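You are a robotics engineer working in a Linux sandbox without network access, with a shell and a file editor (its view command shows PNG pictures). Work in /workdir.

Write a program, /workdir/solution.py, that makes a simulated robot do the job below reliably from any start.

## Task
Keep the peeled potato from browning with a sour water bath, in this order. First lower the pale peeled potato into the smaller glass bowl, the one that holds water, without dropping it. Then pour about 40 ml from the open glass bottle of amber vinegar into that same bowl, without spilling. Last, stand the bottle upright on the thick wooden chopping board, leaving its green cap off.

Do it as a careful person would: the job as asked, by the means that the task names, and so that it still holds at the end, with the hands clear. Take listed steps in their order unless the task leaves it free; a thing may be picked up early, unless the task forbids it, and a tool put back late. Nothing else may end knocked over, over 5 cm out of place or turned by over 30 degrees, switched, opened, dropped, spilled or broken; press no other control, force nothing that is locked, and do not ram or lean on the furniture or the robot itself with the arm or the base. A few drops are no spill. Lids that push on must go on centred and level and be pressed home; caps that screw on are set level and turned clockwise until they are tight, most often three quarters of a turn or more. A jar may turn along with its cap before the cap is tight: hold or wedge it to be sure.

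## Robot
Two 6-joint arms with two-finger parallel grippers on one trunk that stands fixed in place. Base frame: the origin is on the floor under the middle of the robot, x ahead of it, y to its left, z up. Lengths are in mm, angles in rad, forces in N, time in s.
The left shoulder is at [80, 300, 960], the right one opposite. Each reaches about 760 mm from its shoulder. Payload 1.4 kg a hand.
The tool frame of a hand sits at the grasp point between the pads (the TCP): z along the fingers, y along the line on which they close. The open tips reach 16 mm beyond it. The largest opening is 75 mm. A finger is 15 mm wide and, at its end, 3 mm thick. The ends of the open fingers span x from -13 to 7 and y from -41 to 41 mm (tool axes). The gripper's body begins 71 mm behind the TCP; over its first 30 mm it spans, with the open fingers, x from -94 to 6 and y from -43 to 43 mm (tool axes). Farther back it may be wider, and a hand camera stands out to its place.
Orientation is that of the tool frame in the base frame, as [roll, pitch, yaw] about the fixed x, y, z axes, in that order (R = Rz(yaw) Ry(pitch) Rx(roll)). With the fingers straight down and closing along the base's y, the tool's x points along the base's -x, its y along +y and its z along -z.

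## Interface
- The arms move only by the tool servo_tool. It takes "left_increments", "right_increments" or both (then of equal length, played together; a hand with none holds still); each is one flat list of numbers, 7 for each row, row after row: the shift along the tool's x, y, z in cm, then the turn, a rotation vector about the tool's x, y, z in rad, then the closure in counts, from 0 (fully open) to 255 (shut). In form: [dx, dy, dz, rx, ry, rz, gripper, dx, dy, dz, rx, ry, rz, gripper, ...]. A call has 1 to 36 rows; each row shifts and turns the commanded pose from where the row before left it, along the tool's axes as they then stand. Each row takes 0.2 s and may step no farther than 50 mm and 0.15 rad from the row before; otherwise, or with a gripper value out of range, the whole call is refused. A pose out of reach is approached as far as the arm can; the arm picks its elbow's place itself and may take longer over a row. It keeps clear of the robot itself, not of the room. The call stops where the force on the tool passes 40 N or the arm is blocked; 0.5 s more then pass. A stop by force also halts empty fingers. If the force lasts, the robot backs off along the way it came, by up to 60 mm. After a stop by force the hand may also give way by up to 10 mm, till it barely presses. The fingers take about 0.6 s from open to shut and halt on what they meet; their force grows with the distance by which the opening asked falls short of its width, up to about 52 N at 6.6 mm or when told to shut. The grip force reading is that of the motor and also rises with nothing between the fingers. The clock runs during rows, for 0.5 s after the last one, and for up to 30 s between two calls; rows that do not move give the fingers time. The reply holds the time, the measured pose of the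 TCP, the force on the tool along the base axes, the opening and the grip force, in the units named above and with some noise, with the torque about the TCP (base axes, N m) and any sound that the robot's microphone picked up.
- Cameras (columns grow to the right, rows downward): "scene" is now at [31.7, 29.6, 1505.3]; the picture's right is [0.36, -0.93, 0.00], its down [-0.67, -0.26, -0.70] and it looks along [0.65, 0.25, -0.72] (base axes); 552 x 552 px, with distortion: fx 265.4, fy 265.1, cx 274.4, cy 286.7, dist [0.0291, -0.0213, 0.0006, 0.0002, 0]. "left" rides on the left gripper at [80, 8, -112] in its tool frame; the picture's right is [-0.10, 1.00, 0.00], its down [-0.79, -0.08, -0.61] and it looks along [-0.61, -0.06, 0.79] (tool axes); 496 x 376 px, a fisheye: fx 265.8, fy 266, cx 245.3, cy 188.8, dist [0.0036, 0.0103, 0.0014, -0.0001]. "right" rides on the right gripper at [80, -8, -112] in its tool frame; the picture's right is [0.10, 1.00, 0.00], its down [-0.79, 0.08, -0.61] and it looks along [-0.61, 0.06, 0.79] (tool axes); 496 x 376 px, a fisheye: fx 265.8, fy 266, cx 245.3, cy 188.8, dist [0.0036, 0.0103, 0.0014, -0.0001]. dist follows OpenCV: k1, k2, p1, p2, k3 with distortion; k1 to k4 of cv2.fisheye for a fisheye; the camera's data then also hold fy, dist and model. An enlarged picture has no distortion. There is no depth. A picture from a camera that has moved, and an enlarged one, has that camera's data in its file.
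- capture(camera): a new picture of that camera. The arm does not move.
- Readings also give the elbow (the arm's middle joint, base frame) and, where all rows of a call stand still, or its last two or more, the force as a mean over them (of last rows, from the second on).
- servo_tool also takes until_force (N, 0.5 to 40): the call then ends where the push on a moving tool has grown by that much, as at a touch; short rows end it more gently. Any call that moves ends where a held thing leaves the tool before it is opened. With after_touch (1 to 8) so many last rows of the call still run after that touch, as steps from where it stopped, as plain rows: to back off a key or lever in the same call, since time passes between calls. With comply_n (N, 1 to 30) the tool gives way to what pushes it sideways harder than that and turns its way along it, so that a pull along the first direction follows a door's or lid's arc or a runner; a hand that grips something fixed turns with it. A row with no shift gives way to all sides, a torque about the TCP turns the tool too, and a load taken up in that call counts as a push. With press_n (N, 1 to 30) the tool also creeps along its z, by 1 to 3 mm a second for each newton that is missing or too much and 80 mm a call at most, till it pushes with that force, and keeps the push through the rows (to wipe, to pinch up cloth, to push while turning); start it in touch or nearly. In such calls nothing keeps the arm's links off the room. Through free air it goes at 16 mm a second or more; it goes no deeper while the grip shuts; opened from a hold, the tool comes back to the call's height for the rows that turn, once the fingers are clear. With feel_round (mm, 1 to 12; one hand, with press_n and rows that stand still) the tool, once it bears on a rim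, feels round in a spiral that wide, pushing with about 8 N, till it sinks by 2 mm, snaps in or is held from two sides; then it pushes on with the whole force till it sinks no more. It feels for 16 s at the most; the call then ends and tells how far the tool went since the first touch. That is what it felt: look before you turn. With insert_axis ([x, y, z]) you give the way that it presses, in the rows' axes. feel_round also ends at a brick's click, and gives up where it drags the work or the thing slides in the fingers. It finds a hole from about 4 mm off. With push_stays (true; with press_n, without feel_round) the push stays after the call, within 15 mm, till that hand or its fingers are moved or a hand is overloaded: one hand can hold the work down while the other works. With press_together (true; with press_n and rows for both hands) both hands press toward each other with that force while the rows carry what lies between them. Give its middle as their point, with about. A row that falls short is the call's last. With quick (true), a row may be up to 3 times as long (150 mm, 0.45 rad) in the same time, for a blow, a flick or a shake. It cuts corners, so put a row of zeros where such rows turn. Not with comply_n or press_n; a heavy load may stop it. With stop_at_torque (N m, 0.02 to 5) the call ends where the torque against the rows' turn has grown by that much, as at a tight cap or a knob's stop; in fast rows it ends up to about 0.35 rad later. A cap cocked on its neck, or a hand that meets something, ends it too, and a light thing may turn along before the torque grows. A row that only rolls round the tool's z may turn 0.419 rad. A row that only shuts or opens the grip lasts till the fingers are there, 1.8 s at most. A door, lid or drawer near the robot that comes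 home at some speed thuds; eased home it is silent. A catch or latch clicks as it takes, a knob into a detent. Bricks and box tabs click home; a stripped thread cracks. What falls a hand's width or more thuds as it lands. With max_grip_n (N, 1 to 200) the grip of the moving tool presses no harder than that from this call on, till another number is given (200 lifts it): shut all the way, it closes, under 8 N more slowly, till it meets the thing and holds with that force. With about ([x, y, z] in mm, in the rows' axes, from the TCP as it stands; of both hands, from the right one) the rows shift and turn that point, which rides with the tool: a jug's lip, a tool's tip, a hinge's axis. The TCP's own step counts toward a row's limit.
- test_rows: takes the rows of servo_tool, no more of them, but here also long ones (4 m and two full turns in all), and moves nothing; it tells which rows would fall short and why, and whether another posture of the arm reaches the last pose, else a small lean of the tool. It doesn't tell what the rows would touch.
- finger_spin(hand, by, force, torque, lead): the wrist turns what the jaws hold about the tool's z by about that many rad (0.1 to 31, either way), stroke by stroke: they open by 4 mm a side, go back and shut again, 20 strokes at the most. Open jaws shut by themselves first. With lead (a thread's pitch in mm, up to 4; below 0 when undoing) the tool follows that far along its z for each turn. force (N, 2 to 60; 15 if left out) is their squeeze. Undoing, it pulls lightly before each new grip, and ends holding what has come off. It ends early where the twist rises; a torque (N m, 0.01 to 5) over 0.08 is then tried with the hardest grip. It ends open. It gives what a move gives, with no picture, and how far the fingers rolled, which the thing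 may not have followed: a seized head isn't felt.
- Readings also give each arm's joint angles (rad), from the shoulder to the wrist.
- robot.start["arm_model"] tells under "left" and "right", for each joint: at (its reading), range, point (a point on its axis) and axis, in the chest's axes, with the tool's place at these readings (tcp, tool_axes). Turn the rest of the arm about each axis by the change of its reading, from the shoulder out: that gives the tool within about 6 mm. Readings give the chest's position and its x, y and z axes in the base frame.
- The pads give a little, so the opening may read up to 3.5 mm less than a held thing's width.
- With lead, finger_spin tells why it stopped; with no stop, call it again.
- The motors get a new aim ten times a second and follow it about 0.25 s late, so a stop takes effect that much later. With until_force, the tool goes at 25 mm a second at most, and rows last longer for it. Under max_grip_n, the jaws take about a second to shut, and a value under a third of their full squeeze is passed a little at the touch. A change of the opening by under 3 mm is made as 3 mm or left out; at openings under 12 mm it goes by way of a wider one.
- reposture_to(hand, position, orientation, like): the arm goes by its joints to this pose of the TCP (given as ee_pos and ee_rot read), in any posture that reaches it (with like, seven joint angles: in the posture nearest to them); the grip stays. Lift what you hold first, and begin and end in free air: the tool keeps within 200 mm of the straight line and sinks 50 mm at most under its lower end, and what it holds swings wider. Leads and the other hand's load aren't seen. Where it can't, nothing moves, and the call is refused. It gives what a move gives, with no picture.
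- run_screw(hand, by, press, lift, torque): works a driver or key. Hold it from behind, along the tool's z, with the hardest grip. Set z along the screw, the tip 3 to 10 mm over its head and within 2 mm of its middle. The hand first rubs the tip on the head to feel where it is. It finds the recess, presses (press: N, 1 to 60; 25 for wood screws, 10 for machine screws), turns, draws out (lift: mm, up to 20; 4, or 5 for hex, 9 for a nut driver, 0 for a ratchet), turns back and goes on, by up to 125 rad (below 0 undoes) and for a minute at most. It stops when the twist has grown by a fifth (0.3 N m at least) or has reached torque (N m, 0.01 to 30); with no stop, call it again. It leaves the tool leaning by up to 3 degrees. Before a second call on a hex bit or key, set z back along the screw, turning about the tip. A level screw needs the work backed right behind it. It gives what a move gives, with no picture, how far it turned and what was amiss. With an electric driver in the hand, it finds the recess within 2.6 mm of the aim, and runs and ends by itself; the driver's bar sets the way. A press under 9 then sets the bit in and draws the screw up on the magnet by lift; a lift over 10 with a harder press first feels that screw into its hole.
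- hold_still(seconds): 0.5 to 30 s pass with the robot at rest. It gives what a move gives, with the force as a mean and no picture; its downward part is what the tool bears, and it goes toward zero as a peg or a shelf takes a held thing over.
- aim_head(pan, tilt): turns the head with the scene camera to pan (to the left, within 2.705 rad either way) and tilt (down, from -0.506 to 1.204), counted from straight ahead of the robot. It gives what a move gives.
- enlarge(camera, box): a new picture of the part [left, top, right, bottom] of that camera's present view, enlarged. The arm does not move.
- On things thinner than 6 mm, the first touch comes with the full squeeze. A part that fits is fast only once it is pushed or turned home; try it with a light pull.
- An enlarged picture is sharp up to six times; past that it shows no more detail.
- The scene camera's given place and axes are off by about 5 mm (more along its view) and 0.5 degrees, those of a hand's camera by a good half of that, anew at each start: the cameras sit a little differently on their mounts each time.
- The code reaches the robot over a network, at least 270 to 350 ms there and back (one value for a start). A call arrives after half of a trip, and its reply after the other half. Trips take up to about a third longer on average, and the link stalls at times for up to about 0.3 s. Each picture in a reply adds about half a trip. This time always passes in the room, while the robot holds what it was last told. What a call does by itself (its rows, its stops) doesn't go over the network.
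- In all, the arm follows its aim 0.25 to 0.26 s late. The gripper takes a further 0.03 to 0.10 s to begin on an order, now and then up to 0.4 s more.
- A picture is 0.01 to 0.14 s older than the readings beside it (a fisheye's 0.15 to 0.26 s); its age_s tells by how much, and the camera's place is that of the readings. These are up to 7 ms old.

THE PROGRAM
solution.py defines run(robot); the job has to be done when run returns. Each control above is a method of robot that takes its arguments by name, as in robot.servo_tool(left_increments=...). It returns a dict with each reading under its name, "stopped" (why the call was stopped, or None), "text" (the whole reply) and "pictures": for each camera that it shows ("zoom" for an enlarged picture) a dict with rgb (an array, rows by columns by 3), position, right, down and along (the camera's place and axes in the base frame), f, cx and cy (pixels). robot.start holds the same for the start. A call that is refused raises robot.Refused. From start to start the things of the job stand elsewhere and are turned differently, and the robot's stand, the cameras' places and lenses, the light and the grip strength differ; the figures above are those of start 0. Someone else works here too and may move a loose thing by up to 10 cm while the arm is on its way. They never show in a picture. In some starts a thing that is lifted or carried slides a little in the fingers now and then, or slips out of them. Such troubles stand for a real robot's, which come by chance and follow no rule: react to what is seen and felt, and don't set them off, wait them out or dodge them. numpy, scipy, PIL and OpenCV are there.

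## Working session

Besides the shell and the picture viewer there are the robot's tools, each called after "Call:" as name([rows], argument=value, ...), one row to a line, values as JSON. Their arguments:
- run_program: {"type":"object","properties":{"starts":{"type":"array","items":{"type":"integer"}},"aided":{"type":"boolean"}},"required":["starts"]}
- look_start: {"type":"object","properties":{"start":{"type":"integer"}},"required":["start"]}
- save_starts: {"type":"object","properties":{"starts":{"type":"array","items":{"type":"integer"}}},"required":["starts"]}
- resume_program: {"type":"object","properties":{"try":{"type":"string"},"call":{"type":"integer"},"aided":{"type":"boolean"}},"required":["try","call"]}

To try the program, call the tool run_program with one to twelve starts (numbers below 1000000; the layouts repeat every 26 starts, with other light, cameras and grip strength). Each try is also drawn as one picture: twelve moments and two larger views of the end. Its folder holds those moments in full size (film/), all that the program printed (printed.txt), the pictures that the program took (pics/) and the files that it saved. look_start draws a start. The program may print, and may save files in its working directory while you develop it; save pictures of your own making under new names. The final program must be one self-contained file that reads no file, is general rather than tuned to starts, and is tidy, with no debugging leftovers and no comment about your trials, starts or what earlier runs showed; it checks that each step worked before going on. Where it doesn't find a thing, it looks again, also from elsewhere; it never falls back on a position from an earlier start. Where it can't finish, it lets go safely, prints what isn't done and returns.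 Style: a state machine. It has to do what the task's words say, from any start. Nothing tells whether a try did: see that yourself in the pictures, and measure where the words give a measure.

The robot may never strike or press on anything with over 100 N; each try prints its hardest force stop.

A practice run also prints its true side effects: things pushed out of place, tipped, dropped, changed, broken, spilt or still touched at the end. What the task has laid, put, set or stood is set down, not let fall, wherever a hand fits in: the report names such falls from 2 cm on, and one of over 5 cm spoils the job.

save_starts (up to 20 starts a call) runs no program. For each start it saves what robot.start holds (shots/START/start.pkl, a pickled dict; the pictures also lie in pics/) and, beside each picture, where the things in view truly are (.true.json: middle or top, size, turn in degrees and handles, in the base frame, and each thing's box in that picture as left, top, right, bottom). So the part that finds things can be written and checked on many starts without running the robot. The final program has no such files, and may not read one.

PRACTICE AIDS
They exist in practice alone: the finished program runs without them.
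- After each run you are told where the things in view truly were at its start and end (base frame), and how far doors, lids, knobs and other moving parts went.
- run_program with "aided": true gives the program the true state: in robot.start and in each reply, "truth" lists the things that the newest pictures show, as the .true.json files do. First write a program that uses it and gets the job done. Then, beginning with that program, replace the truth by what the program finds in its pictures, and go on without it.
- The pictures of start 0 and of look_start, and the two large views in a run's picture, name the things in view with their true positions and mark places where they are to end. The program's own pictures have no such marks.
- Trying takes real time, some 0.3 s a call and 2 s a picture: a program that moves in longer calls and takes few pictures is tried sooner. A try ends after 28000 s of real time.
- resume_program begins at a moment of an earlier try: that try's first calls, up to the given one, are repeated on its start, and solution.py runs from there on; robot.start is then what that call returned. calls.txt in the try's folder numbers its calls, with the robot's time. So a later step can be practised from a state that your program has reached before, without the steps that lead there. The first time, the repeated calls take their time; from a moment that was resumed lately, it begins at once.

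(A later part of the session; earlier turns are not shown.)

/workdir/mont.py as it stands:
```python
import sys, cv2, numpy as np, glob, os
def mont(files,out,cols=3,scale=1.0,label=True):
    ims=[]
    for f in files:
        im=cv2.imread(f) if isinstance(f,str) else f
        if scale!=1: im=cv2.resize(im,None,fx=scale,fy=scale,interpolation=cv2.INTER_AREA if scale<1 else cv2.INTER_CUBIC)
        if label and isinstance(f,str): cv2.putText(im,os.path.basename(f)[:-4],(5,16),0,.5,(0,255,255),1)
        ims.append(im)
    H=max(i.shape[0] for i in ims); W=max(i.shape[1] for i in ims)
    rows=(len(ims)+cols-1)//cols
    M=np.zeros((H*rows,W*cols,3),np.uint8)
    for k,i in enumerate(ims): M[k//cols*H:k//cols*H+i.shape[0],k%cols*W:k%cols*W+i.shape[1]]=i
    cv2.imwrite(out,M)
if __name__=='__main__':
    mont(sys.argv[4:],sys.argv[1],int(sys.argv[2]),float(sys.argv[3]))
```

```bash
cd /workdir && cat src/c_things.py src/e_register.py
```

```text
# ---------------------------------------------------------------- the things, in mm

TABLE_TOP, BOARD_TOP = 921.0, 960.0
BOARD_HALF = np.array([214.5, 220.0])
BOWL_RADIUS, BOWL_HEIGHT, BOWL_FOOT_RADIUS, BOWL_FLOOR = 97.5, 86.0, 84.0, 5.0
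POTATO_HALF = np.array([54.0, 27.0, 23.5])
BOTTLE_RADIUS, BOTTLE_HEIGHT, BOTTLE_WALL, BOTTLE_FLOOR = 33.0, 233.0, 3.0, 6.0
BOTTLE_PROFILE = np.array([[0, 29.0], [2, 31.4], [6, 32.8], [126, 32.9], [133, 32.5], [142, 30.6], [162, 24.0],
                           [182, 16.6], [192, 13.7], [200, 12.7], [233, 12.9]])
RING_HEIGHT, RING_RADIUS, LABEL_TOP = 215.0, 15.2, 122.5


def bottle_radius(z):
    return np.interp(z, *BOTTLE_PROFILE.T)


def liquid_volume(level, tilt):
    """The ml in a tilted bottle whose liquid's surface cuts the axis at that height."""
    z = np.arange(BOTTLE_FLOOR + 0.25, BOTTLE_HEIGHT, 0.5)
    radius = bottle_radius(z) - BOTTLE_WALL
    cut = np.clip((z - level) / (radius * math.tan(tilt)), -1.0, 1.0)
    return float((radius ** 2 * (np.arccos(cut) - cut * np.sqrt(1 - cut ** 2))).sum() * 0.5 / 1000.0)


def circle(centre, radius, count=24):
    angles = np.linspace(0, 2 * np.pi, count, endpoint=False)
    return np.asarray(centre)[..., None, :] + radius * np.stack([np.cos(angles), np.sin(angles), 0 * angles], -1)


class Board:
    def __init__(self, x, y, yaw):
        self.centre, self.axes = np.array([x, y, BOARD_TOP]), turn(UP * yaw)

    def outside(self, points):
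        """How far points lie outside the board's outline; negative inside."""
        over = np.abs(((points - self.centre) @ self.axes)[..., :2]) - BOARD_HALF
        return np.linalg.norm(np.maximum(over, 0), axis=-1) + np.minimum(over.max(-1), 0)

    def put(self, points):
        """The places under the points, on the board or on the table."""
        level = np.where(self.outside(points) < 0, BOARD_TOP, TABLE_TOP)
        return np.concatenate([points[..., :2], level[..., None]], -1)

    def distance(self, points):
        side, above = self.outside(points), points[..., 2] - BOARD_TOP
        return np.hypot(np.maximum(side, 0), np.maximum(above, 0)) + np.minimum(np.maximum(side, above), 0)


class Bowl:
    def __init__(self, foot):
        self.foot = np.asarray(foot, float)
        self.rim = self.foot + BOWL_HEIGHT * UP

    def hull(self):
        return np.vstack([circle(self.foot, BOWL_FOOT_RADIUS), circle(self.rim, BOWL_RADIUS)])

    def distance(self, points, hollow=False):
        """Distance from the bowl as a solid, or from its glass wall alone."""
        d = points - self.foot
        z = np.clip(d[..., 2], 0, BOWL_HEIGHT)
        wall = BOWL_FOOT_RADIUS + (BOWL_RADIUS - BOWL_FOOT_RADIUS) * z / BOWL_HEIGHT - 3.0
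        side = np.hypot(d[..., 0], d[..., 1]) - wall
        return np.hypot(side if hollow else over(side, 0.0), d[..., 2] - z) - 3.0


class Potato:
    WEIGHT, WIDTHS = 1.4, (40.0, 68.0)  # N, and the openings that a good grasp can read

    def __init__(self, centre, axes):
        self.centre, self.axes = np.asarray(centre, float), axes
        self.yaw = math.atan2(axes[1, 0], axes[0, 0])

    def moved(self, p, R):
        return Potato(p + R @ self.centre, R @ self.axes)

    def balls(self):
        return np.array([[*(self.centre + s * self.axes[:, 0]), 28.0] for s in (-27.0, 0.0, 27.0)])

    def hull(self):
        shell = [circle(UP * math.sin(t), math.cos(t), 16) for t in (-1.2, -0.6, 0.0, 0.6, 1.2)]
        return self.centre + (np.vstack(shell) * POTATO_HALF) @ self.axes.T

    def distance(self, points):
        d = (points - self.centre) @ self.axes
        d[..., 0] = np.maximum(np.abs(d[..., 0]) - (POTATO_HALF[0] - POTATO_HALF[1]), 0)
        return np.linalg.norm(d, axis=-1) - POTATO_HALF[1]


class Bottle:
    WEIGHT, WIDTHS = 6.7, (57.0, 68.0)

    def __init__(self, foot, axis=UP):
        self.foot, self.axis = np.asarray(foot, float), unit(axis)
        self.centre, self.tilt = self.at(85.0), math.acos(np.clip(self.axis[2], -1.0, 1.0))

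    def at(self, height):
        return self.foot + height * self.axis

    def moved(self, p, R):
        return Bottle(p + R @ self.foot, R @ self.axis)

    def balls(self):
        rim = self.hull()[:12:2]
        body = [[*self.at(z), bottle_radius(z) + 2.0] for z in (35.0, 60.0, 85.0, 110.0, 130.0, 155.0, 175.0, 195.0, 220.0)]
        return np.vstack([np.column_stack([rim, np.zeros(len(rim))]), body])

    def hull(self):
        axes = Rotation.align_vectors(self.axis, UP)[0].as_matrix()
        return self.foot + np.vstack([circle(z * UP, r + 2.0, 12) for z, r in BOTTLE_PROFILE[[0, 2, 4, -1]]]) @ axes.T

    def distance(self, points):
        d = points - self.foot
        along = d @ self.axis
        z = np.clip(along, 0, BOTTLE_HEIGHT)
        side = np.linalg.norm(d - along[..., None] * self.axis, axis=-1) - bottle_radius(z)
        return np.where(along == z, side, np.hypot(np.maximum(side, 0), along - z))


class Dose:
    """The account of the vinegar, with a model of its flow: what a tilted bottle cannot keep drains as over a weir."""

    WANTED, ENOUGH = 39.5, 36.0  # ml
    RATE, USUAL_TIME, LEAST_TIME = 0.0137, 4.0, 1.5

    def __init__(self):
        self.poured, self.volume, self.last_sip = 0.0, None, None
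        self.tilt_error, self.flowed = 0.0, False

    def done(self):
        return self.poured >= self.ENOUGH

    @classmethod
    def drained(cls, volume, tilt, seconds):
        mouth = BOTTLE_PROFILE[-1, 1] - BOTTLE_WALL
        excess = max(volume - liquid_volume(BOTTLE_HEIGHT - mouth * math.tan(tilt), tilt), 0.0)
        return excess * (1.0 - (1.0 + cls.RATE * math.sqrt(excess) * seconds) ** -2)

    def ideal_tilt(self, amount, seconds):
        """The tilt at which that amount runs out in that time."""
        steepest = rad(89.9)
        amount = min(amount, 0.99 * self.drained(self.volume, steepest, seconds))
        return brentq(lambda tilt: self.drained(self.volume, tilt, seconds) - amount, rad(20.0), steepest)

    def next_amount(self):
        """A small sip till the flow has been seen; then most of what is missing, and at last all of it."""
        missing = self.WANTED - self.poured
        return min(missing, max(0.7 * missing, 14.0) if self.flowed else 9.0)

    def next_tilt(self):
        return self.ideal_tilt(self.next_amount(), self.USUAL_TIME) - self.tilt_error

    def time_for(self, tilt):
        """How long the next sip has to last at the tilt that the bottle has come to."""
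        times = np.arange(self.LEAST_TIME, 8.0, 0.1)
        tilt = min(tilt + self.tilt_error, rad(89.9))
        return times[np.argmin([abs(self.drained(self.volume, tilt, t) - self.next_amount()) - 0.01 * t for t in times])]

    def plausible(self, volume):
        return self.last_sip is None or -6.0 < self.volume - volume < 80.0

    def note(self, volume):
        """Take in a measured volume, and learn from the sip before it."""
        if self.last_sip is not None:
            (tilt, seconds), amount = self.last_sip, self.volume - volume
            self.poured += amount
            if amount > 2.5:
                self.tilt_error, self.flowed = self.ideal_tilt(amount, seconds) - tilt, True
            else:
                self.tilt_error -= rad(0.4 if self.flowed else 1.2)
        self.volume, self.last_sip = volume, None


def local_contrast(brightness, mask):
    """Fine pattern of brightness within a mask, free of the light's level."""
    weight = mask.astype(np.float32)
    values = np.log(brightness.astype(np.float32) + 8.0) * weight

    def blur(sigma):
        return cv2.GaussianBlur(values, (0, 0), sigma) / (cv2.GaussianBlur(weight, (0, 0), sigma) + 1e-4)

    return (blur(1.0) - blur(9.0)) * weight


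def match_patches(expected, usable, seen, reach, half=16):
    """Pixels of the expected picture, and where their surroundings are found in the seen one."""
    padded = np.pad(seen, reach + half)
    share = ndimage.uniform_filter(usable.astype(np.float32), 2 * half + 1, mode="constant")
    places = np.argwhere(share[::12, ::12] > 0.9) * 12
    places = places[(places >= half).all(1) & (places < np.array(seen.shape) - half).all(1)]
    pairs = []
    for y, x in places[::len(places) // 200 + 1]:
        fit = cv2.matchTemplate(padded[y:y + 2 * (reach + half) + 1, x:x + 2 * (reach + half) + 1],
                                expected[y - half:y + half + 1, x - half:x + half + 1], cv2.TM_CCOEFF_NORMED)
        j, i = np.unravel_index(fit.argmax(), fit.shape)
        if fit[j, i] > 0.5 and 0 < i < 2 * reach and 0 < j < 2 * reach:
            dx, dy = (0.5 * (a - c) / (a - 2 * b + c - 1e-9) for a, b, c in (fit[j, i - 1:i + 2], fit[j - 1:j + 2, i]))
            pairs.append((x, y, x + i - reach + dx, y + j - reach + dy))
    pairs = np.array(pairs, float).reshape(-1, 4)
    return pairs[:, :2], pairs[:, 2:]


def locate_camera(view, scene):
    """Shift and turn of a hand camera that lay the board's grain on that in the head camera's overview."""
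    pixels = np.stack(np.meshgrid(np.arange(view.width), np.arange(view.height)), -1).astype(float)
    rays = view.rays(pixels) @ view.axes
    rgb = view.rgb.astype(np.float32)
    seen = local_contrast(rgb[..., 1], (rgb[..., 0] > 1.25 * rgb[..., 2] + 5) & (rgb[..., 0] > 50))
    overview, board, things = scene.overview, scene.board, scene.things()
    spread = np.array([15.0] * 3 + [0.08] * 3)
    placed = view
    for reach, tolerance in ((56, 5.0), (12, 2.5), (5, 1.5)):
        ways = rays @ placed.axes.T
        points = placed.origin + ways * ((BOARD_TOP - placed.origin[2]) / np.minimum(ways[..., 2:], -1e-3))
        above = overview.project(points)
        usable = ((ways[..., 2] < -0.22) & (board.outside(points) < 0) & overview.shows(above)
                  & (sample(scene.open_wood, above) > 0.5) & ~covered(placed, things, 4))
        expected = local_contrast(sample(overview.rgb[..., 1].astype(np.float32), above), usable)
        source, found = match_patches(expected, usable, seen, reach)
        if len(source) < 10:
            return None
        points, ways = placed.on_level(source, BOARD_TOP), view.rays(found) @ view.axes
        agreeing = cv2.solvePnPRansac(points, ways[:, :2] / ways[:, 2:], np.eye(3), None, iterationsCount=500,
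                                      reprojectionError=tolerance / view.focal[0], flags=cv2.SOLVEPNP_AP3P)[3]
        if agreeing is None or len(agreeing) < 10:
            return None
        points, found = points[agreeing[:, 0]], found[agreeing[:, 0]]

        def misfit(x):
            moved = view.nudged(*np.split(x * spread, 2))
            return np.append((moved.project(points) - found).ravel(), x)

        fit = least_squares(misfit, np.zeros(6), loss="soft_l1")
        shift, spin = np.split(fit.x * spread, 2)
        placed = view.nudged(shift, spin)
    log('locate', len(source), len(points), np.std(fit.fun), shift, deg(spin))  # DEV
    if len(points) < 20 or np.abs(fit.x).max() > 3.5:
        return None
    slopes = fit.jac[:-6] / spread
    covariance = 4.0 * np.linalg.inv(slopes.T @ slopes) + np.diag([1.0] * 3 + [0.004] * 3) ** 2
    return shift, spin, np.linalg.inv(covariance)


FINGER_EDGES = np.array([[[-37.9, 37.0, -33.3], [-3.5, 36.4, 13.9]], [[6.6, 37.1, 15.1], [5.5, 41.0, -50.7]],
                         [[7.0, 39.8, 15.7], [6.9, 44.8, -12.0]], [[6.9, 44.8, -12.0], [14.0, 55.1, -57.7]]])


def mount_shift(view):
    """How far a hand camera (placed in tool axes) sits from its given place, by where it sees the open fingers."""
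    brightness = log_colours(view, 0.8).mean(-1)
    edges = np.moveaxis(np.linspace(FINGER_EDGES[:, 0], FINGER_EDGES[:, 1], 14)[1:-1], 0, 1)
    edges = np.concatenate([edges, edges * [1, -1, 1]])

    def score(trials):
        pixels = view.project(edges - trials[:, None, None])
        normal = unit(np.gradient(pixels, axis=-2))[..., ::-1] * [1, -1]
        step = sample(brightness, pixels + normal) - sample(brightness, pixels - normal)
        return np.tanh(np.sqrt(np.abs(step.reshape(len(trials), -1, 4).mean(-1)) / 0.5)).mean(-1)

    trials = np.random.default_rng(0).normal(size=(2500, 3)) * 4.0
    shift, quality = climb(score, trials[score(trials).argmax()], (1.5, 1.5, 1.5), 7, 60)
    log('mount', shift, quality)  # DEV
    return shift


def own_fingers(view, arm):
    """Mask of what a hand's own fingers and gripper cover in its camera's picture."""
    h = arm.opening / 2
    finger = np.array([[8, h - 1, 17], [-7, h - 1, 17], [8, h + 5, 17], [8, h + 24, -55], [8, h - 1, -70], [-62, h - 1, -70]])
    rack = np.array([[x, y, z] for x in (8.0, -90.0) for y in (-60.0, 0.0, 60.0) for z in (-65.0, -100.0)])
    mask = np.zeros((view.height, view.width), np.uint8)
    p, R = arm.pose
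    for part in (finger, finger * [1, -1, 1], rack):
        pixels = np.clip(view.project(p + part @ R.T), -3000, 3000)
        cv2.fillConvexPoly(mask, cv2.convexHull(np.round(pixels).astype(np.int32)), 1)
    return mask > 0
```

```bash
cd /workdir && cat src/f_plan.py
```

```text
# ---------------------------------------------------------------- planning

NEAR_BOTTLE, STANDOFF = 60.0, (140.0, 35.0)  # back from the grasp of a bottle, and up
BOTTLE_LIFT = ((11.0, 25.0), (35.0, 60.0), (110.0, 150.0))


class Scene:
    """What is known of the table."""

    def __init__(self):
        self.board = self.bowl = self.potato = self.bottle = None
        self.overview = self.open_wood = None

    def things(self):
        return [thing for thing in (self.bowl, self.potato, self.bottle) if thing]

    def distance(self, points, but=None):
        """Distance to the table, to the things on it, and to its ends, where the other kitchenware stands."""
        ahead, left = np.moveaxis(((points - self.board.centre) @ self.board.axes)[..., :2], -1, 0)
        table = np.maximum(points[..., 2] - TABLE_TOP, -BOARD_HALF[0] - 40.0 - ahead)
        between_ends = np.minimum(BOARD_HALF[1] + 40.0 - left, points[..., 1] + 460.0)
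        ends = np.maximum.reduce([between_ends, points[..., 2] - TABLE_TOP - 160.0, 330.0 - points[..., 0]])
        others = [thing.distance(points) for thing in (self.board, self.potato, self.bottle) if thing and thing is not but]
        return np.minimum.reduce([table, ends, self.bowl.distance(points, hollow=but is self.bowl)] + others)


def hand_balls(opening):
    """Balls (x, y, z, radius; tool axes) that hold the fingers, the gripper's body and the camera."""
    h = opening / 2
    side = np.array([[4, h + 1, 14, 4], [-5, h + 1, 14, 4], [0, h + 5, -15, 9], [-26, h + 5, -15, 10], [-42, h + 7, -36, 15],
                     [-4, h + 11, -58, 18], [-40, h + 11, -58, 18], [-75, h + 11, -60, 18],
                     [-4, 31, -84, 21], [-44, 31, -84, 21], [-84, 31, -84, 21], [83, 6, -122, 24]], float)
    middle = [[-44, 0, -115, 38], [-44, 0, -150, 38], [10, 0, -122, 16], [45, 0, -122, 16]]
    return np.vstack([side, side * [1, -1, 1, 1], middle])


class Planner:
    """Searches poses and routes for one arm that keep within its joints' travel and clear of the scene."""

    EASY, FAIR, HARD, UNFIT = 4.0, 14.0, 50.0, 100.0  # costs

    def __init__(self, offsets, scene):
        self.offsets, self.kinematics, self.scene = offsets, offsets.kinematics, scene
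        self.reserved = []  # balls (middles, radii) that the other arm takes up

    def angles(self, p, R):
        return self.kinematics.angles(p - self.offsets.values[6:], R)

    def body(self, angles, balls):
        """Middles and radii of balls that hold the forearm and wrist, with those that ride on the hand."""
        joints, axes, (p, R) = self.kinematics.chain(angles)
        elbow, knuckle, wrist = (joints[..., k, :] for k in (2, 3, 4))
        arm = np.stack([elbow, (3 * elbow + knuckle) / 4, (elbow + knuckle) / 2, (elbow + 3 * knuckle) / 4,
                        knuckle, wrist, wrist + 65.0 * axes[..., 4, :]], -2)
        points = np.concatenate([p[..., None, :] + balls[:, :3] @ np.swapaxes(R, -1, -2), arm], -2)
        return points + self.offsets.values[6:], np.append(balls[:, 3], [50.0, 45.0, 45.0, 45.0, 52.0, 45.0, 45.0])

    def clearance(self, angles, balls, but=None):
        """The least gap between the arm and the scene or the robot's trunk."""
        points, radii = self.body(angles, balls)
        trunk = np.hypot(over(points[..., 0], 100.0), over(np.abs(points[..., 1]), 170.0))[..., :len(balls)]
        gaps = [self.scene.distance(points, but) - radii, trunk - balls[:, 3]]
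        for middles, sizes in self.reserved:
            apart = cdist(points.reshape(-1, 3), middles) - sizes
            gaps.append(apart.min(-1).reshape(points.shape[:-1]) - radii)
        return np.concatenate(gaps, -1).min(-1)

    def strain(self, poses, balls, but=None, gap=12.0):
        """Cost of batches of poses: it grows near the joints' ends and under the wanted gap."""
        angles = np.stack([self.angles(*pose) for pose in poses])
        room, clear = self.offsets.room(angles).min(0), self.clearance(angles, balls, but).min(0)
        return (3.0 * (over(0.2, room) / 0.16) ** 2 + 3.0 * (over(gap, clear) / gap) ** 2
                + self.UNFIT * ((room < 0.04) | (clear < 0.0)))

    def search(self, poses, cost, bounds, most=HARD):
        """The poses for the parameters within bounds that cost least; None where even they cost too much."""
        low, high = np.array(bounds, float).T
        trials = np.random.default_rng(0).uniform(low, high, (2000, len(low)))
        found = [climb(lambda t: -cost(np.clip(t, low, high)), start, (high - low) / 10, 8, 60)
                 for start in trials[np.argsort(cost(trials))[:3]]]
        best, score = max(found, key=lambda f: f[1])
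        log('plan', np.round(np.clip(best, low, high), 2).tolist(), -score)  # DEV
        return poses(np.clip(best, low, high)) if -score < most else None

    def route(self, start, goal, balls, but=None, upright=None):
        """Poses from start to goal by the joints, bending round what is in the way; None if there is no way."""
        a, b = self.angles(*start), self.angles(*goal)
        t = np.linspace(0, 1, 25)[:, None]
        bumps = np.hstack([4 * t * (1 - t) ** 3 * 2.37, 4 * t ** 3 * (1 - t) * 2.37])
        ends = np.stack([a, b])
        wanted = np.interp(t[:, 0], [0, 0.3, 0.7, 1], np.insert(np.minimum(self.clearance(ends, balls, but), 25.0), 1, [25, 25]))
        least_room = min(0.04, self.offsets.room(ends).min())

        def paths(bends):
            return a + (b - a) * t + bumps @ bends.reshape(-1, 2, 6)

        def cost(bends):
            path = paths(bends)
            clear = self.clearance(path, balls, but)
            total = (over(wanted, clear) ** 2).mean(-1) / 10.0 + 4.0 * (bends ** 2).sum(-1)
            total += self.UNFIT * (clear < np.minimum(wanted - 2.0, 4.0)).any(-1)
            total += 2000.0 * over(least_room, self.offsets.room(path)).max(-1)
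            if upright is not None:
                standing = (self.kinematics.chain(path)[2][1] @ upright)[..., 2]
                total += 500.0 * over(standing[:, [0, -1]].min() - 0.1, standing).max(-1)
            return total

        bends = np.zeros(12)
        for spread in (0.12, 0.25, 0.5):
            if cost(bends[None])[0] > (0.3 if spread < 0.2 else 20.0):
                bends = climb(lambda trials: -cost(trials), bends, np.full(12, spread), 8, 60)[0]
        log('route', cost(bends[None])[0], np.abs(bends).max())  # DEV
        if cost(bends[None])[0] >= self.UNFIT:
            return None
        p, R = self.kinematics.chain(paths(bends)[0])[2]
        return list(zip(p[1:-1] + self.offsets.values[6:], R[1:-1])) + [goal]

    def leaned(self, p, R, more):
        """Batches of poses with the fingers leaning more outward, as a wrist needs it higher up."""
        return p, turn(more[..., None] * unit(np.cross(p - self.kinematics.base, UP))) @ R

    def board_view(self, camera):
        """A pose well clear of everything, from which the hand camera looks steeply on open wood."""
        scene = self.scene
        wood = level_grid(scene.board.centre, 180.0, 60.0).reshape(-1, 3)
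        wood = wood[scene.bowl.distance(wood + 40.0 * UP) > 15.0]

        def view(trials):
            return trials[..., :3], hand_axes(*trials.T[3:])

        def cost(trials):
            p, R = view(trials)
            pixels = camera.project((wood - p[:, None]) @ R)
            steep = -unit(wood - (p + R @ camera.origin)[:, None])[..., 2]
            seen = (steep * camera.shows(pixels, 20) * (pixels[..., 1] < 230)).mean(-1)
            return self.strain([(p, R)], hand_balls(75.0) + [0, 0, 0, 35.0], gap=20.0) - 10.0 * seen + trials[:, 5] ** 2

        return self.search(view, cost, [(280, 450), (-200, 400), (1040, 1160), (-1.2, 1.2), (0.1, 1.0), (-1.2, 1.2)])

    def lookout(self, camera, place):
        """A pose near the trunk from which the hand camera sees a place over its fingers."""
        def view(trials):
            return trials[..., :3], hand_axes(*trials.T[3:])

        def cost(trials):
            p, R = view(trials)
            pixel = camera.project(((place - p)[:, None] @ R)[:, 0])
            return self.strain([(p, R)], hand_balls(75.0), gap=45.0) + (((pixel - [245.0, 120.0]) / 30.0) ** 2).sum(-1) + trials[:, 5] ** 2

        return self.search(view, cost, [(260, 340), (-450, 450), (1100, 1250), (-1.5, 1.5), (0.4, 1.7), (-0.5, 0.5)])

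    def potato_grasp(self, most=HARD):
        """Poses for a grasp across the potato's long axis: well short of it, near it, on it, and lifted."""
        potato = self.scene.potato

        def poses(trials):
            side, skew, pitch, tilt, short, more = trials.T
            R = euler_axes(potato.yaw + np.pi * (side > 0) + skew, pitch, tilt)
            p = potato.centre - short[..., None] * R[..., 2]
            return [self.leaned(p - 60.0 * R[..., 2] + 15.0 * UP, R, more / 2), (p - 38.0 * R[..., 2], R), (p, R),
                    self.leaned(p + (BOWL_HEIGHT + 20.0) * UP, R, more)]

        def cost(trials):
            before, near, grasp, lifted = poses(trials)
            return (self.strain([grasp], hand_balls(75.0), potato, 6.0) + self.strain([before, near, lifted], hand_balls(75.0), potato)
                    + ((trials[:, 1:] / [0.15, 0.7, 0.3, 8.0, 0.3]) ** 2).sum(-1))

        return self.search(poses, cost, [(-1, 1), (-0.45, 0.45), (-1.2, -0.3), (-0.6, 0.6), (-3, 9), (0, 0.6)], most)

    def potato_release(self, held, place, reach, unfit):
        """Poses above and on a spot near the place, for the held potato; unfit gives the cost of its middle and long axis."""
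        def poses(trials):
            R = euler_axes(*trials.T[:3])
            height = np.linalg.norm((R @ held.axes)[..., 2, :] * POTATO_HALF, axis=-1)
            p = place + np.stack([trials[..., 3], trials[..., 4], height], -1) - R @ held.centre
            return [self.leaned(p + (BOWL_HEIGHT + 20.0) * UP, R, trials[..., 5]), (p, R)]

        def cost(trials):
            above, (p, R) = poses(trials)
            midway, lengthwise = self.leaned(p + 40.0 * UP, R, 0.4 * trials[:, 5]), R @ held.axes[:, 0]
            return (self.strain([above, midway, (p, R)], hand_balls(75.0), self.scene.bowl) + unfit(p + R @ held.centre, lengthwise)
                    + (lengthwise[:, 2] / 0.25) ** 2 + (trials[:, 5] / 0.3) ** 2)

        return self.search(poses, cost, [(-np.pi, np.pi), (-1.1, 0.3), (-0.8, 0.8), (-reach, reach), (-reach, reach), (0, 0.5)])

    def bottle_grasp(self, most=HARD):
        """The hand's axes, and the height on the bottle, for a grasp on its body from the side."""
        bottle = self.scene.bottle
        way = bottle.foot - self.kinematics.base

        def grasp(trials):
            return hand_axes(math.atan2(way[1], way[0]) + trials[..., 0], trials[..., 1]), trials[..., 2]

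        def cost(trials):
            poses = [beside(bottle, *grasp(trials), *off) for off in ((0, 0), (NEAR_BOTTLE, 0), STANDOFF, *BOTTLE_LIFT)]
            usual = (((trials - [0.0, rad(67.0), 90.0]) / [0.5, 0.07, 6.0]) ** 2).sum(-1)
            stretch = (over(0.75, self.angles(*poses[0])[:, 2]) / 0.08) ** 2
            return self.strain(poses, hand_balls(75.0), bottle, 20.0) + usual + stretch

        return self.search(grasp, cost, [(-1.2, 1.2), (rad(60.0), rad(78.0)), (86.0, 112.0)], most)

    def pour(self, held, tilts):
        """A way to tip the held bottle over the bowl from its left: a function from the tilt to the hand's pose."""
        level = upright_axes(held)
        pivot = held.at(100.0)

        def pose(trials, tilt):
            azimuth, aside, inset, height = trials.T
            way = heading(azimuth - np.pi / 2 + aside)
            place = self.scene.bowl.rim + height[..., None] * UP - way * (inset[..., None] + BOTTLE_HEIGHT - 100.0)
            R = turn(tilt * np.cross(UP, way)) @ turn(azimuth[..., None] * UP) @ level
            return place - R @ pivot, R

        def cost(trials):
            balls = np.vstack([hand_balls(2 * BOTTLE_RADIUS), held.balls()])
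            return (self.strain([pose(trials, tilt) for tilt in tilts], balls, gap=15.0)
                    + (((trials - [0.0, 0.0, 15.0, 30.0]) / [0.4, 0.25, 10.0, 40.0]) ** 2).sum(-1))

        return self.search(lambda best: partial(pose, best), cost, [(-1.0, 0.8), (-0.6, 0.6), (0, 35), (30, 130)])

    def bottle_show(self, held, tilt, azimuth):
        """A pose beside the bowl that leans the held bottle forward, so that its liquid shows above the label."""
        level = upright_axes(held)

        def pose(trials):
            way = heading(trials[..., 3] + trials[..., 4])
            R = turn(tilt * np.cross(UP, way)) @ turn(trials[..., 3:4] * UP) @ level
            return self.scene.bowl.rim + trials[..., :3] - R @ held.at(130.0), R

        def cost(trials):
            return (self.strain([pose(trials)], np.vstack([hand_balls(2 * BOTTLE_RADIUS), held.balls()]), gap=35.0)
                    + (((trials - [-30.0, 130.0, 90.0, azimuth, 0.0]) / [100.0, 60.0, 50.0, 0.12, 0.15]) ** 2).sum(-1))

        return self.search(pose, cost, [(-170, 100), (0, 200), (50, 160), (-0.9, 0.5), (-0.8, 0.8)])

    def watch(self, camera, bottle, holder):
        """A pose from which the hand camera has a level side view of the leaning bottle, past the hand that holds it."""
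        middle = bottle.at(120.0)
        side = unit(np.cross(bottle.axis, UP))
        closing = holder[1][:, 1] * np.sign(holder[1][:, 1] @ side)

        def pose(trials):
            R = hand_axes(*trials.T[3:])
            return middle + trials[..., :3] - R @ camera.origin, R

        def cost(trials):
            p, R = pose(trials)
            pixel = camera.project(((middle - p)[:, None] @ R)[:, 0])
            distance, sight = np.linalg.norm(trials[:, :3], axis=-1), unit(-trials[:, :3])
            return (self.strain([(p, R)], hand_balls(75.0), gap=45.0) + (((pixel - [245.0, 95.0]) / [40.0, 12.0]) ** 2).sum(-1)
                    + ((distance - 350.0) / 50.0) ** 2 + ((sight[:, 2] - 0.04) / 0.02) ** 2
                    + (np.linalg.norm(sight + unit(side + closing), axis=-1) / 0.15) ** 2)

        return self.search(pose, cost, [(-200, 100), (-460, -250), (-40, 10), (0.3, 2.0), (0.7, 1.8), (-1.2, 1.2)])

    def bottle_stand(self, held, unfit):
        """Poses that stand the held bottle and draw back from it; unfit gives the cost of places for its foot."""
        level, board = upright_axes(held), self.scene.board

        def poses(trials):
            foot = board.put(board.centre + trials * [1, 1, 0])
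            way = foot - self.kinematics.base
            azimuth = np.arctan2(way[..., 1], way[..., 0]) + trials[..., 2]
            R = turn(azimuth[..., None] * UP) @ level
            return [(foot - R @ held.foot - back * heading(azimuth) + up * UP, R) for back, up in ((0, 0), (65, 12), (105, 45))]

        def cost(trials):
            p, R = poses(trials)[0]
            carried = self.strain([(p + 50.0 * UP, R)], np.vstack([hand_balls(2 * BOTTLE_RADIUS), held.balls()]), gap=40.0)
            return (carried + self.strain(poses(trials), hand_balls(75.0), gap=20.0) + unfit(p + R @ held.foot)
                    + (trials[:, 2] / 0.5) ** 2)

        return self.search(poses, cost, [(-170, 220), (-480, 220), (-1.2, 1.2)])


def beside(bottle, R, height, back=0.0, up=0.0):
    """The pose that grasps a standing bottle at that height, drawn back level and raised."""
    return bottle.foot + np.multiply.outer(height + up, UP) + 5.0 * R[..., 2] - back * unit(R[..., 2] * [1, 1, 0]), R


def upright_axes(held):
    """The hand's axes with the held bottle upright and the fingers toward the base's x."""
    left = unit(np.cross(held.axis, UP))
    return np.array([np.cross(left, held.axis), left, held.axis])
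```

```bash
cd /workdir && cat src/d_vision.py
```

```text
# ---------------------------------------------------------------- finding things in pictures

BOWL_SEEN, POTATO_SEEN, RING_SEEN, OUTLINE_SEEN, LEVEL_SEEN = 0.5, 0.25, 0.2, 0.5, 0.15


def log_colours(view, blur):
    return np.log(cv2.GaussianBlur(view.rgb.astype(np.float32), (0, 0), blur) + 10.0)


def level_grid(centre, half, step, yaw=0.0):
    """A square grid of points on a level plane."""
    offsets = np.arange(-half, half + step / 2, step)
    x, y = np.meshgrid(offsets, offsets, indexing="ij")
    return centre + np.stack([x, y, 0 * x], -1) @ turn(UP * yaw).T


def covered(view, things, margin):
    """Mask of the pixels that the things take up."""
    mask = np.zeros((view.height, view.width), np.uint8)
    for thing in things:
        pixels = np.clip(view.project(thing.hull()), -2000, 2000)
        cv2.fillConvexPoly(mask, cv2.convexHull(np.round(pixels).astype(np.int32)), 1)
    return cv2.dilate(mask, np.ones((2 * margin + 1,) * 2, np.uint8)) > 0


def climb(score, start, steps, rounds=9, batch=120):
    """Shrinking random search for the highest score of a batch-wise function."""
    random = np.random.default_rng(0)
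    best, steps = np.array(start, float), np.array(steps, float)
    for _ in range(rounds):
        trials = np.vstack([best, best + random.normal(size=(batch, len(best))) * steps])
        scores = score(trials)
        best, steps = trials[scores.argmax()], steps * 0.68
    return best, float(scores.max())


def find_board(view):
    """The board: the patch of its size that is most orange against what lies around it."""
    rgb = cv2.GaussianBlur(view.rgb.astype(np.float32), (0, 0), 0.8)
    orange = rgb[..., 0] - rgb[..., 2]
    step, best = 5.0, (0.0, None)
    inner = tuple(int(2 * h / step) | 1 for h in BOARD_HALF)
    outer = tuple(n + 10 for n in inner)
    share = np.prod(inner) / np.prod(outer)
    for yaw in rad(np.arange(-30, 31, 5)):
        grid = level_grid(np.array([600.0, 100.0, BOARD_TOP]), 650.0, step, yaw)
        pixels = view.project(grid)
        top = sample(orange, pixels)
        inside = ndimage.uniform_filter(top, inner)
        around = (ndimage.uniform_filter(top, outer) - share * inside) / (1 - share)
        in_view = ndimage.uniform_filter(view.shows(pixels).astype(np.float32), outer, mode="constant") > 0.97
        peak = np.unravel_index(((inside - around) * in_view).argmax(), top.shape)
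        contrast = (inside - around)[peak] * in_view[peak]
        if contrast > best[0]:
            best = (contrast, (*grid[peak][:2], yaw), contrast / inside[peak])
    log('find board', best)  # DEV
    return Board(*best[1]) if best[1] and best[2] > 0.25 else None


def refine_board(view, board):
    """Lay the board's outline on the edges where its top is brighter than what lies beyond."""
    red = log_colours(view, 0.8)[..., 0].copy()
    along = np.linspace(-0.9, 0.9, 40)
    normals = np.repeat([[1.0, 0], [-1, 0], [0, 1], [0, -1]], len(along), axis=0)
    edge = (normals + np.tile(along, 4)[:, None] * normals[:, ::-1]) * BOARD_HALF

    def score(trials):
        axes = Rotation.from_rotvec(trials[:, 2:] * UP).as_matrix()[:, :, :2]
        centres = np.column_stack([trials[:, :2], np.full(len(trials), BOARD_TOP)])
        inner, outer = (sample(red, view.project(centres[:, None] + (edge + s * normals) @ axes.transpose(0, 2, 1)))
                        for s in (-5.0, 5.0))
        return np.tanh(inner - outer).mean(-1)

    start = (*board.centre[:2], turn_vector(board.axes)[2])
    best, quality = climb(score, start, (12.0, 12.0, 0.04))
    log('board', best, quality)  # DEV
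    return Board(*best) if quality > 0.2 else None


def find_bowl(view, near, reach, hidden, share=0.6):
    """The water bowl, by the dark and bright lines that its rim draws, and how clearly at least that share of it shows."""
    colours, free = log_colours(view, 0.6).mean(-1), (~hidden).astype(np.float32)
    ring = circle(np.zeros(3), 1.0, 144)
    rim_radius, rim_level = BOWL_RADIUS - 2.0, BOARD_TOP + BOWL_HEIGHT - 1.5

    def score(trials):
        centres = np.column_stack([trials, np.full(len(trials), rim_level)])
        bands = np.stack([sample(colours, view.project(centres[:, None] + ring * (rim_radius + s)))
                          for s in (-3.0, -1.5, 0.0, 1.5, 3.0)])
        bands = bands.reshape(5, len(trials), -1, 4).mean(-1)
        pixels = view.project(centres[:, None] + ring[1::4] * rim_radius)
        usable = sample(free, pixels) * view.shows(pixels, 3)
        lines = np.tanh(np.abs(np.diff(bands, 2, axis=0)).mean(0) / 0.12)
        return (lines * usable).sum(-1) / np.maximum(usable.sum(-1), share * usable.shape[-1])

    trials = level_grid(near, reach, 3.0).reshape(-1, 3)[:, :2]
    scores = np.concatenate([score(part) for part in np.array_split(trials, len(trials) // 1000 + 1)])
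    best, quality = climb(score, trials[scores.argmax()], (1.5, 1.5), 4, 40)
    log('bowl', best, quality, np.median(scores))  # DEV
    return Bowl(np.append(best, BOARD_TOP)), quality


def paleness(view, board):
    """For each pixel, how far its colour leans from the board's wood toward the yellow of peeled potato."""
    colours = log_colours(view, 1.0)
    pixels = view.project(level_grid(board.centre, 200.0, 8.0)).reshape(-1, 2)
    wood = sample(colours, pixels[view.shows(pixels)]) if view.shows(pixels).sum() > 40 else colours.reshape(-1, 3)
    wood = np.median(wood[wood[:, 0] > np.percentile(wood[:, 0], 90) - 0.7], axis=0)
    red, green, blue = np.moveaxis(colours - wood, -1, 0)
    pale = (green - red) - 0.25 * (blue - red)
    return np.where((green > -1.0) & (green - red < 0.5), pale, 0.0).astype(np.float32)


class PotatoFinder:
    """Scores poses of the lying potato in one picture, by how pale its outline's inside is against the outside."""

    ANGLES = np.linspace(0, 2 * np.pi, 48, endpoint=False)

    def __init__(self, view, board, hidden=None):
        self.view, self.board = view, board
        self.colours = log_colours(view, 0.8)
        self.pale = np.clip(paleness(view, board), 0.0, 0.14) / 0.14
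        self.free = np.ones(self.pale.shape, np.float32) if hidden is None else (~hidden).astype(np.float32)

    def outline(self, centres, axes, sizes):
        """Points (size, pose, angle) where the line of sight grazes the potato, grown about its middle."""
        eye = np.einsum("nji,nj->ni", axes, self.view.origin - centres) / POTATO_HALF
        square = dot(eye, eye)[:, None]
        u = unit(np.cross(eye, [1.0, 0.013, 0.007]))
        v = unit(np.cross(eye, u))
        around = np.cos(self.ANGLES)[:, None] * u[:, None] + np.sin(self.ANGLES)[:, None] * v[:, None]
        ball = (eye / square)[:, None] + np.sqrt(np.maximum(1 - 1 / square, 0))[:, None] * around
        return centres[:, None] + np.multiply.outer(sizes, (ball * POTATO_HALF) @ axes.transpose(0, 2, 1))

    def lying(self, trials):
        return self.board.put(trials) + POTATO_HALF[2] * UP, turn(trials[:, 2:] * UP)

    def score(self, centres, axes):
        pixels = self.view.project(self.outline(centres, axes, np.array([0.3, 0.65, 0.9, 1.1, 1.3])))
        usable = sample(self.free, pixels) * self.view.shows(pixels, 1)
        pale = sample(self.pale, pixels)
        inside = (pale[:3] * usable[:3]).sum((0, 2)) / (usable[:3].sum((0, 2)) + 6.0)
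        outside = (pale[3:] * usable[3:]).sum((0, 2)) / (usable[3:].sum((0, 2)) + 1.0)
        step = sample(self.colours, pixels[2]) - sample(self.colours, pixels[3])
        both = usable[2] * usable[3]
        edge = (np.tanh(np.linalg.norm(step, axis=-1) / 0.4) * both).sum(-1) / (both.sum(-1) + 2.0)
        return (inside - outside) * np.minimum(both.mean(-1) / 0.6, 1.0), edge

    def search(self, near, reach):
        """The potato within reach of a place, and how clearly it shows."""
        def merit(trials):
            contrast, edge = self.score(*self.lying(trials))
            return contrast * (0.5 + edge)

        places = level_grid(near, reach, 6.0).reshape(-1, 3)
        middles = self.view.project(self.lying(places)[0])
        pale = sample(cv2.GaussianBlur(self.pale * self.free, (0, 0), 4.0), middles) * self.view.shows(middles)
        places = places[np.argsort(-pale)[:900]]
        trials = np.vstack([places * [1, 1, 0] + yaw * UP for yaw in np.arange(6) * np.pi / 6])
        best = climb(merit, trials[merit(trials).argmax()], (4.0, 4.0, 0.2), 8, 60)[0]
        centres, axes = self.lying(best[None])
        contrast, edge = self.score(centres, axes)
        log('potato', best, contrast[0], edge[0])  # DEV
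        return Potato(centres[0], axes[0]), float(contrast[0])


class BottleFinder:
    """Scores bottle poses in one picture, by the glass's outline and the green ring on the neck."""

    HEIGHTS = np.linspace(8.0, 208.0, 80)
    RUN = 5

    def __init__(self, view, hidden=None):
        self.view = view
        self.colours = log_colours(view, 0.7)
        self.green = np.clip(self.colours[..., 1] - self.colours[..., 0] + 0.05, 0.0, 0.45) / 0.45
        self.free = np.ones(self.green.shape, np.float32) if hidden is None else (~hidden).astype(np.float32)

    def _frame(self, feet, axes):
        """For each pose: the camera's height along the axis, its distance, the ways toward it and across."""
        to_camera = self.view.origin - feet
        height = (to_camera * axes).sum(-1, keepdims=True)
        toward = to_camera - height * axes
        distance = np.linalg.norm(toward, axis=-1, keepdims=True)
        return height, distance, toward / distance, np.cross(axes, toward / distance)

    def outline(self, feet, axes):
        """Points (pose, side, height) where the line of sight grazes the glass."""
        height, distance, toward, across = self._frame(feet, axes)
        z = self.HEIGHTS
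        r, slope = bottle_radius(z), (bottle_radius(z + 3) - bottle_radius(z - 3)) / 6
        sine = np.clip((r + slope * (height - z)) / distance, -0.98, 0.98)
        middle = feet[:, None] + z[:, None] * axes[:, None] + (r * sine)[..., None] * toward[:, None]
        half = (r * np.sqrt(1 - sine ** 2))[..., None] * across[:, None]
        return np.stack([middle - half, middle + half], 1)

    def arc(self, feet, axes, z, radius, angles):
        """Points on the near side of a circle round the bottle."""
        _, _, toward, across = self._frame(feet, axes)
        around = np.cos(angles)[:, None] * toward[:, None] + np.sin(angles)[:, None] * across[:, None]
        return (feet + z * axes)[:, None] + radius * around

    def _usable(self, pixels):
        return sample(self.free, pixels) * self.view.shows(pixels, 1)

    def _edges(self, points):
        pixels = self.view.project(points)
        normal = unit(np.gradient(pixels, axis=-2))[..., ::-1] * [1, -1]
        step = sample(self.colours, pixels + normal) - sample(self.colours, pixels - normal)
        runs = step.reshape(len(points), -1, self.RUN, 3).mean(2)
        usable = self._usable(pixels).reshape(len(points), -1, self.RUN).min(-1)
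        strength = np.sqrt(np.linalg.norm(runs, axis=-1) / 0.5)
        return (np.tanh(strength) * usable + 0.4 * (1 - usable)).mean(-1)

    def ring_score(self, feet, axes):
        pixels = [self.view.project(self.arc(feet, axes, RING_HEIGHT + rise, RING_RADIUS - 0.5, np.linspace(-1.3, 1.3, 11)))
                  for rise in (-5.5, 0.0, 4.5)]
        below, on, above = (sample(self.green, p) for p in pixels)
        return ((on - 0.5 * (below + above)) * self._usable(pixels[1])).mean(-1)

    def outline_score(self, feet, axes):
        return self._edges(self.outline(feet, axes))

    def base_score(self, feet, axes):
        return self._edges(self.arc(feet, axes, 1.5, 30.8, np.linspace(-1.1, 1.1, 20)))

    def search(self, feet):
        """The standing place, of those given, that fits best, and how well the ring and the outline fit."""
        ring = np.concatenate([self.ring_score(part, UP + 0 * part) for part in np.array_split(feet, len(feet) // 5000 + 1)])
        feet = feet[np.argsort(-ring)[:60]]
        start = feet[(self.ring_score(feet, UP + 0 * feet) + self.outline_score(feet, UP + 0 * feet)).argmax()]
        return self.fit(Bottle(start), 2.0, 0.01)

    def fit(self, guess, shift, tilt, depth=1.0):
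        """The pose near the guess that fits best. It may be off by shift (mm) and tilt (rad), in depth by a share of that."""
        toward, across = (way[0] for way in self._frame(guess.foot[None], guess.axis[None])[2:])
        ways = np.array([guess.axis, across, toward])
        spread = np.array([shift, shift, shift * depth, tilt, tilt * depth])
        pivot = 120.0

        def poses(trials):
            axes = unit(guess.axis + trials[:, 3:] @ ways[1:])
            return guess.at(pivot) + trials[:, :3] @ ways - pivot * axes, axes

        def score(trials):
            feet, axes = poses(trials)
            return (self.outline_score(feet, axes) + 0.5 * self.ring_score(feet, axes)
                    + 0.1 * self.base_score(feet, axes) - 0.004 * ((trials / spread) ** 2).sum(-1))

        trials = np.random.default_rng(1).normal(size=(2000, 5)) * spread
        starts = trials[np.argsort(-score(trials))[:3]]
        best = max((climb(score, start, spread * 0.3) for start in starts), key=lambda found: found[1])[0]
        feet, axes = poses(climb(score, best, np.minimum(spread * 0.2, [1, 1, 1, 0.008, 0.008]), 7)[0][None])
        return Bottle(feet[0], axes[0]), float(self.ring_score(feet, axes)[0]), float(self.outline_score(feet, axes)[0])


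def find_level(view, bottle):
    """The height on a leaning bottle's axis at which the liquid's surface lies, and how clearly it shows."""
    colours = log_colours(view, 0.7)
    low = unit(bottle.axis * bottle.axis[2] - UP)
    near = np.cross(bottle.axis, low)
    near *= np.sign(near @ (view.origin - bottle.foot))
    levels, share = np.arange(85.0, 175.0, 0.2), np.linspace(0.2, 0.8, 24)
    slope = math.tan(bottle.tilt)
    z = levels[:, None] + 0 * share
    for _ in range(8):
        radius = bottle_radius(z) - BOTTLE_WALL
        z = levels[:, None] + slope * share * radius
    around = share[:, None] * low + np.sqrt(1 - share ** 2)[:, None] * near
    line = bottle.foot + z[..., None] * bottle.axis + radius[..., None] * around
    usable = np.clip((z - LABEL_TOP - 3.0) / 2.0, 0.0, 1.0)

    def step(reach):
        red, _, blue = np.moveaxis(sample(colours, view.project(line + reach * UP))
                                   - sample(colours, view.project(line - reach * UP)), -1, 0)
        return (np.tanh(np.minimum(blue, blue - red) / 0.5) * usable).sum(-1) / (usable.sum(-1) + 2.0)

    scores = step(0.7) + step(1.5) + step(3.0)
    peak = scores.argmax()
    weights = over(step(0.7), 0.3 * step(0.7)[peak]) * (np.abs(levels - levels[peak]) < 2.5)
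    log('level', levels[peak], scores[peak] / 3, scores[np.abs(levels - levels[peak]) > 6].max() / 3)  # DEV
    return float(weights @ levels / max(weights.sum(), 1e-9)), float(scores[peak] / 3.0)
```

```bash
cd /workdir && cat src/x4.py; cat ed.py dv.py; ls runs | tail -30; ls runs/$(ls runs | tail -1) | head -30
```

```text
def run(robot):
    robot.start['pictures']=robot.capture(camera='right')['pictures']
    A=Arm(robot,'right',Scene()); K=A.kinematics
    J=np.loadtxt('/workdir/runs/026_start7/joints.txt'); r=J[25]
    A.grip=SHUT; A.weight=6.7; A.target=r[3:9].copy(); A.course=r[21:27].copy(); A.trim=r[27:33].copy(); A.command=K.chain(r[15:21])[2]
    b=Bottle([0,0,0.]); A.held=b.moved(*inverse(*beside(b,hand_axes(0.,rad(67)),90.)))
    np.set_printoptions(precision=3,suppress=True,linewidth=220)
    easing=A.easing; A.easing=lambda c:[]
    def state(tag,ok):
        p,R=A.reading; c=A.command; o=A.reply
        log('X',tag,'OK ' if ok else 'BLOCKED',p.round(),'d %.0f a %.3f'%(norm(c[0]-p),norm(turn_vector(R.T@c[1]))),'c-q',K.angles(*c)-K.angles(p,R),'q-t',K.angles(p,R)-A.target,'t',o['time_s'])
    def step(tag,f):
        try: f(); ok=True
        except Setback: ok=False
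        state(tag,ok)
        if not ok:
            A.course[:]=0; A.course[1:4]=0.6; A.command=A.needed_command()
            o=robot.reposture_to(hand='right',position=A.command[0].tolist(),orientation=Rotation.from_matrix(A.command[1]).as_euler('xyz').tolist(),like=A.reply['right_joint angles'])
            A.read(o); state('  reposture '+str(o['stopped'])+str([l for l in o['text'].split('\n') if not l.startswith(('left','right','chest','head','time_s'))]),True)
        return ok
    p,R=A.aim; back=-unit(R[:,2]*[1,1,0]); az=math.atan2(R[1,2],R[0,2])
    def long(c):
        A.course[1:4]=0.6
        return [c]+[A.needed_command()]*4
    none=lambda c:[]
    lo,hi=(p+60*UP+30*back,R),(p+120*UP+65*back,R)
    A.easing=long; step('lift long',lambda:A.glide([lo],speed=60.))
    step('hi long',lambda:A.glide([hi],speed=60.))
    A.easing=none; step('down ref',lambda:A.glide([lo],speed=60.))
    o=robot.reposture_to(hand='right',position=A.command[0].tolist(),orientation=Rotation.from_matrix(A.command[1]).as_euler('xyz').tolist(),like=A.reply['right_joint angles'])
    A.read(o); state('reposture same',True)
    A.easing=long; step('hi long',lambda:A.glide([hi],speed=60.))
    A.easing=none; step('down ref',lambda:A.glide([lo],speed=60.))
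    A.easing=long
    for lean in range(70,106,4):
        step('lean %d'%lean,lambda:A.glide([(hi[0]+(lean-67)*3.5*UP,hand_axes(az,rad(lean)))],speed=60.))
def sub(f,a,b):
    f='/workdir/src/'+f; s=open(f).read(); assert s.count(a)==1,(f,a,s.count(a)); open(f,'w').write(s.replace(a,b))
def span(f,a,z,b):
    """replace from start of a up to (not including) z"""
    f='/workdir/src/'+f; s=open(f).read(); assert s.count(a)==1,(f,a,s.count(a)); i=s.index(a); j=s.index(z,i+1); open(f,'w').write(s[:i]+b+s[j:])
import sys, glob, pickle, os, json, time
for _f in sorted(glob.glob('/workdir/src/[a-w]_*.py')): exec(compile(open(_f).read(),_f,'exec'))
from mont import mont
np.set_printoptions(precision=1,suppress=True,linewidth=200)
def log(*a): pass
def keep(*a): pass
def ld(f): return pickle.load(open(f,'rb'))
def vw(r): return View(list(r['pictures'].values())[0])
def tr(r): return {t['name']:t for t in r['truth']}
def bgr(v,s=1): 
    im=v.rgb[...,::-1].copy()
    return im if s==1 else cv2.resize(im,None,fx=s,fy=s,interpolation=cv2.INTER_CUBIC)
def draw(im,v,P,col=(0,255,255),s=1,closed=False,dots=False):
    q=(v.project(P)+.5)*s-.5
    if dots:
        for a in q.reshape(-1,2):
            if np.abs(a).max()<5000: cv2.circle(im,(int(a[0]*16),int(a[1]*16)),20,col,-1,cv2.LINE_AA,4)
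    else: cv2.polylines(im,[np.clip(q*16,-1e6,1e6).astype(np.int32)],closed,col,1,cv2.LINE_AA,4)
def circ(c,r,n=60):
    a=np.linspace(0,2*np.pi,n); return np.asarray(c,float)+r*np.c_[np.cos(a),np.sin(a),0*a]
def kv(run,n):
    d=ld(glob.glob(f'/workdir/runs/{run}/k{n:03d}_*')[0]); v=View.__new__(View); v.__dict__.update(d['view']); v.d=d; return v
def drawb(im,v,b,col=(0,255,255),s=1):
    F=BottleFinder(v); o=F.outline(b.foot[None],b.axis[None])[0]
    for k in (0,1): draw(im,v,o[k][::2],col,s,dots=True)
    draw(im,v,F.arc(b.foot[None],b.axis[None],RING_HEIGHT,RING_RADIUS,np.linspace(-1.5,1.5,9))[0],col,s,dots=True)
    draw(im,v,F.arc(b.foot[None],b.axis[None],1.5,30.8,np.linspace(-1.5,1.5,9))[0],col,s,dots=True)
009_start2
010_start2
011_start2
012_start2
013_start0
013_start1
013_start10
013_start19
013_start3
013_start7
014_start19
015_start19
016_start7
017_start3
018_start3
019_start3
020_start7
021_start7
022_start7
023_start19
024_start19
025_start19
026_start12
026_start19
026_start3
026_start36
026_start7
026_start9
027_start7
028_start7
calls.txt
film
film.png
joints.txt
log.txt
pics
printed.txt
solution.py
```

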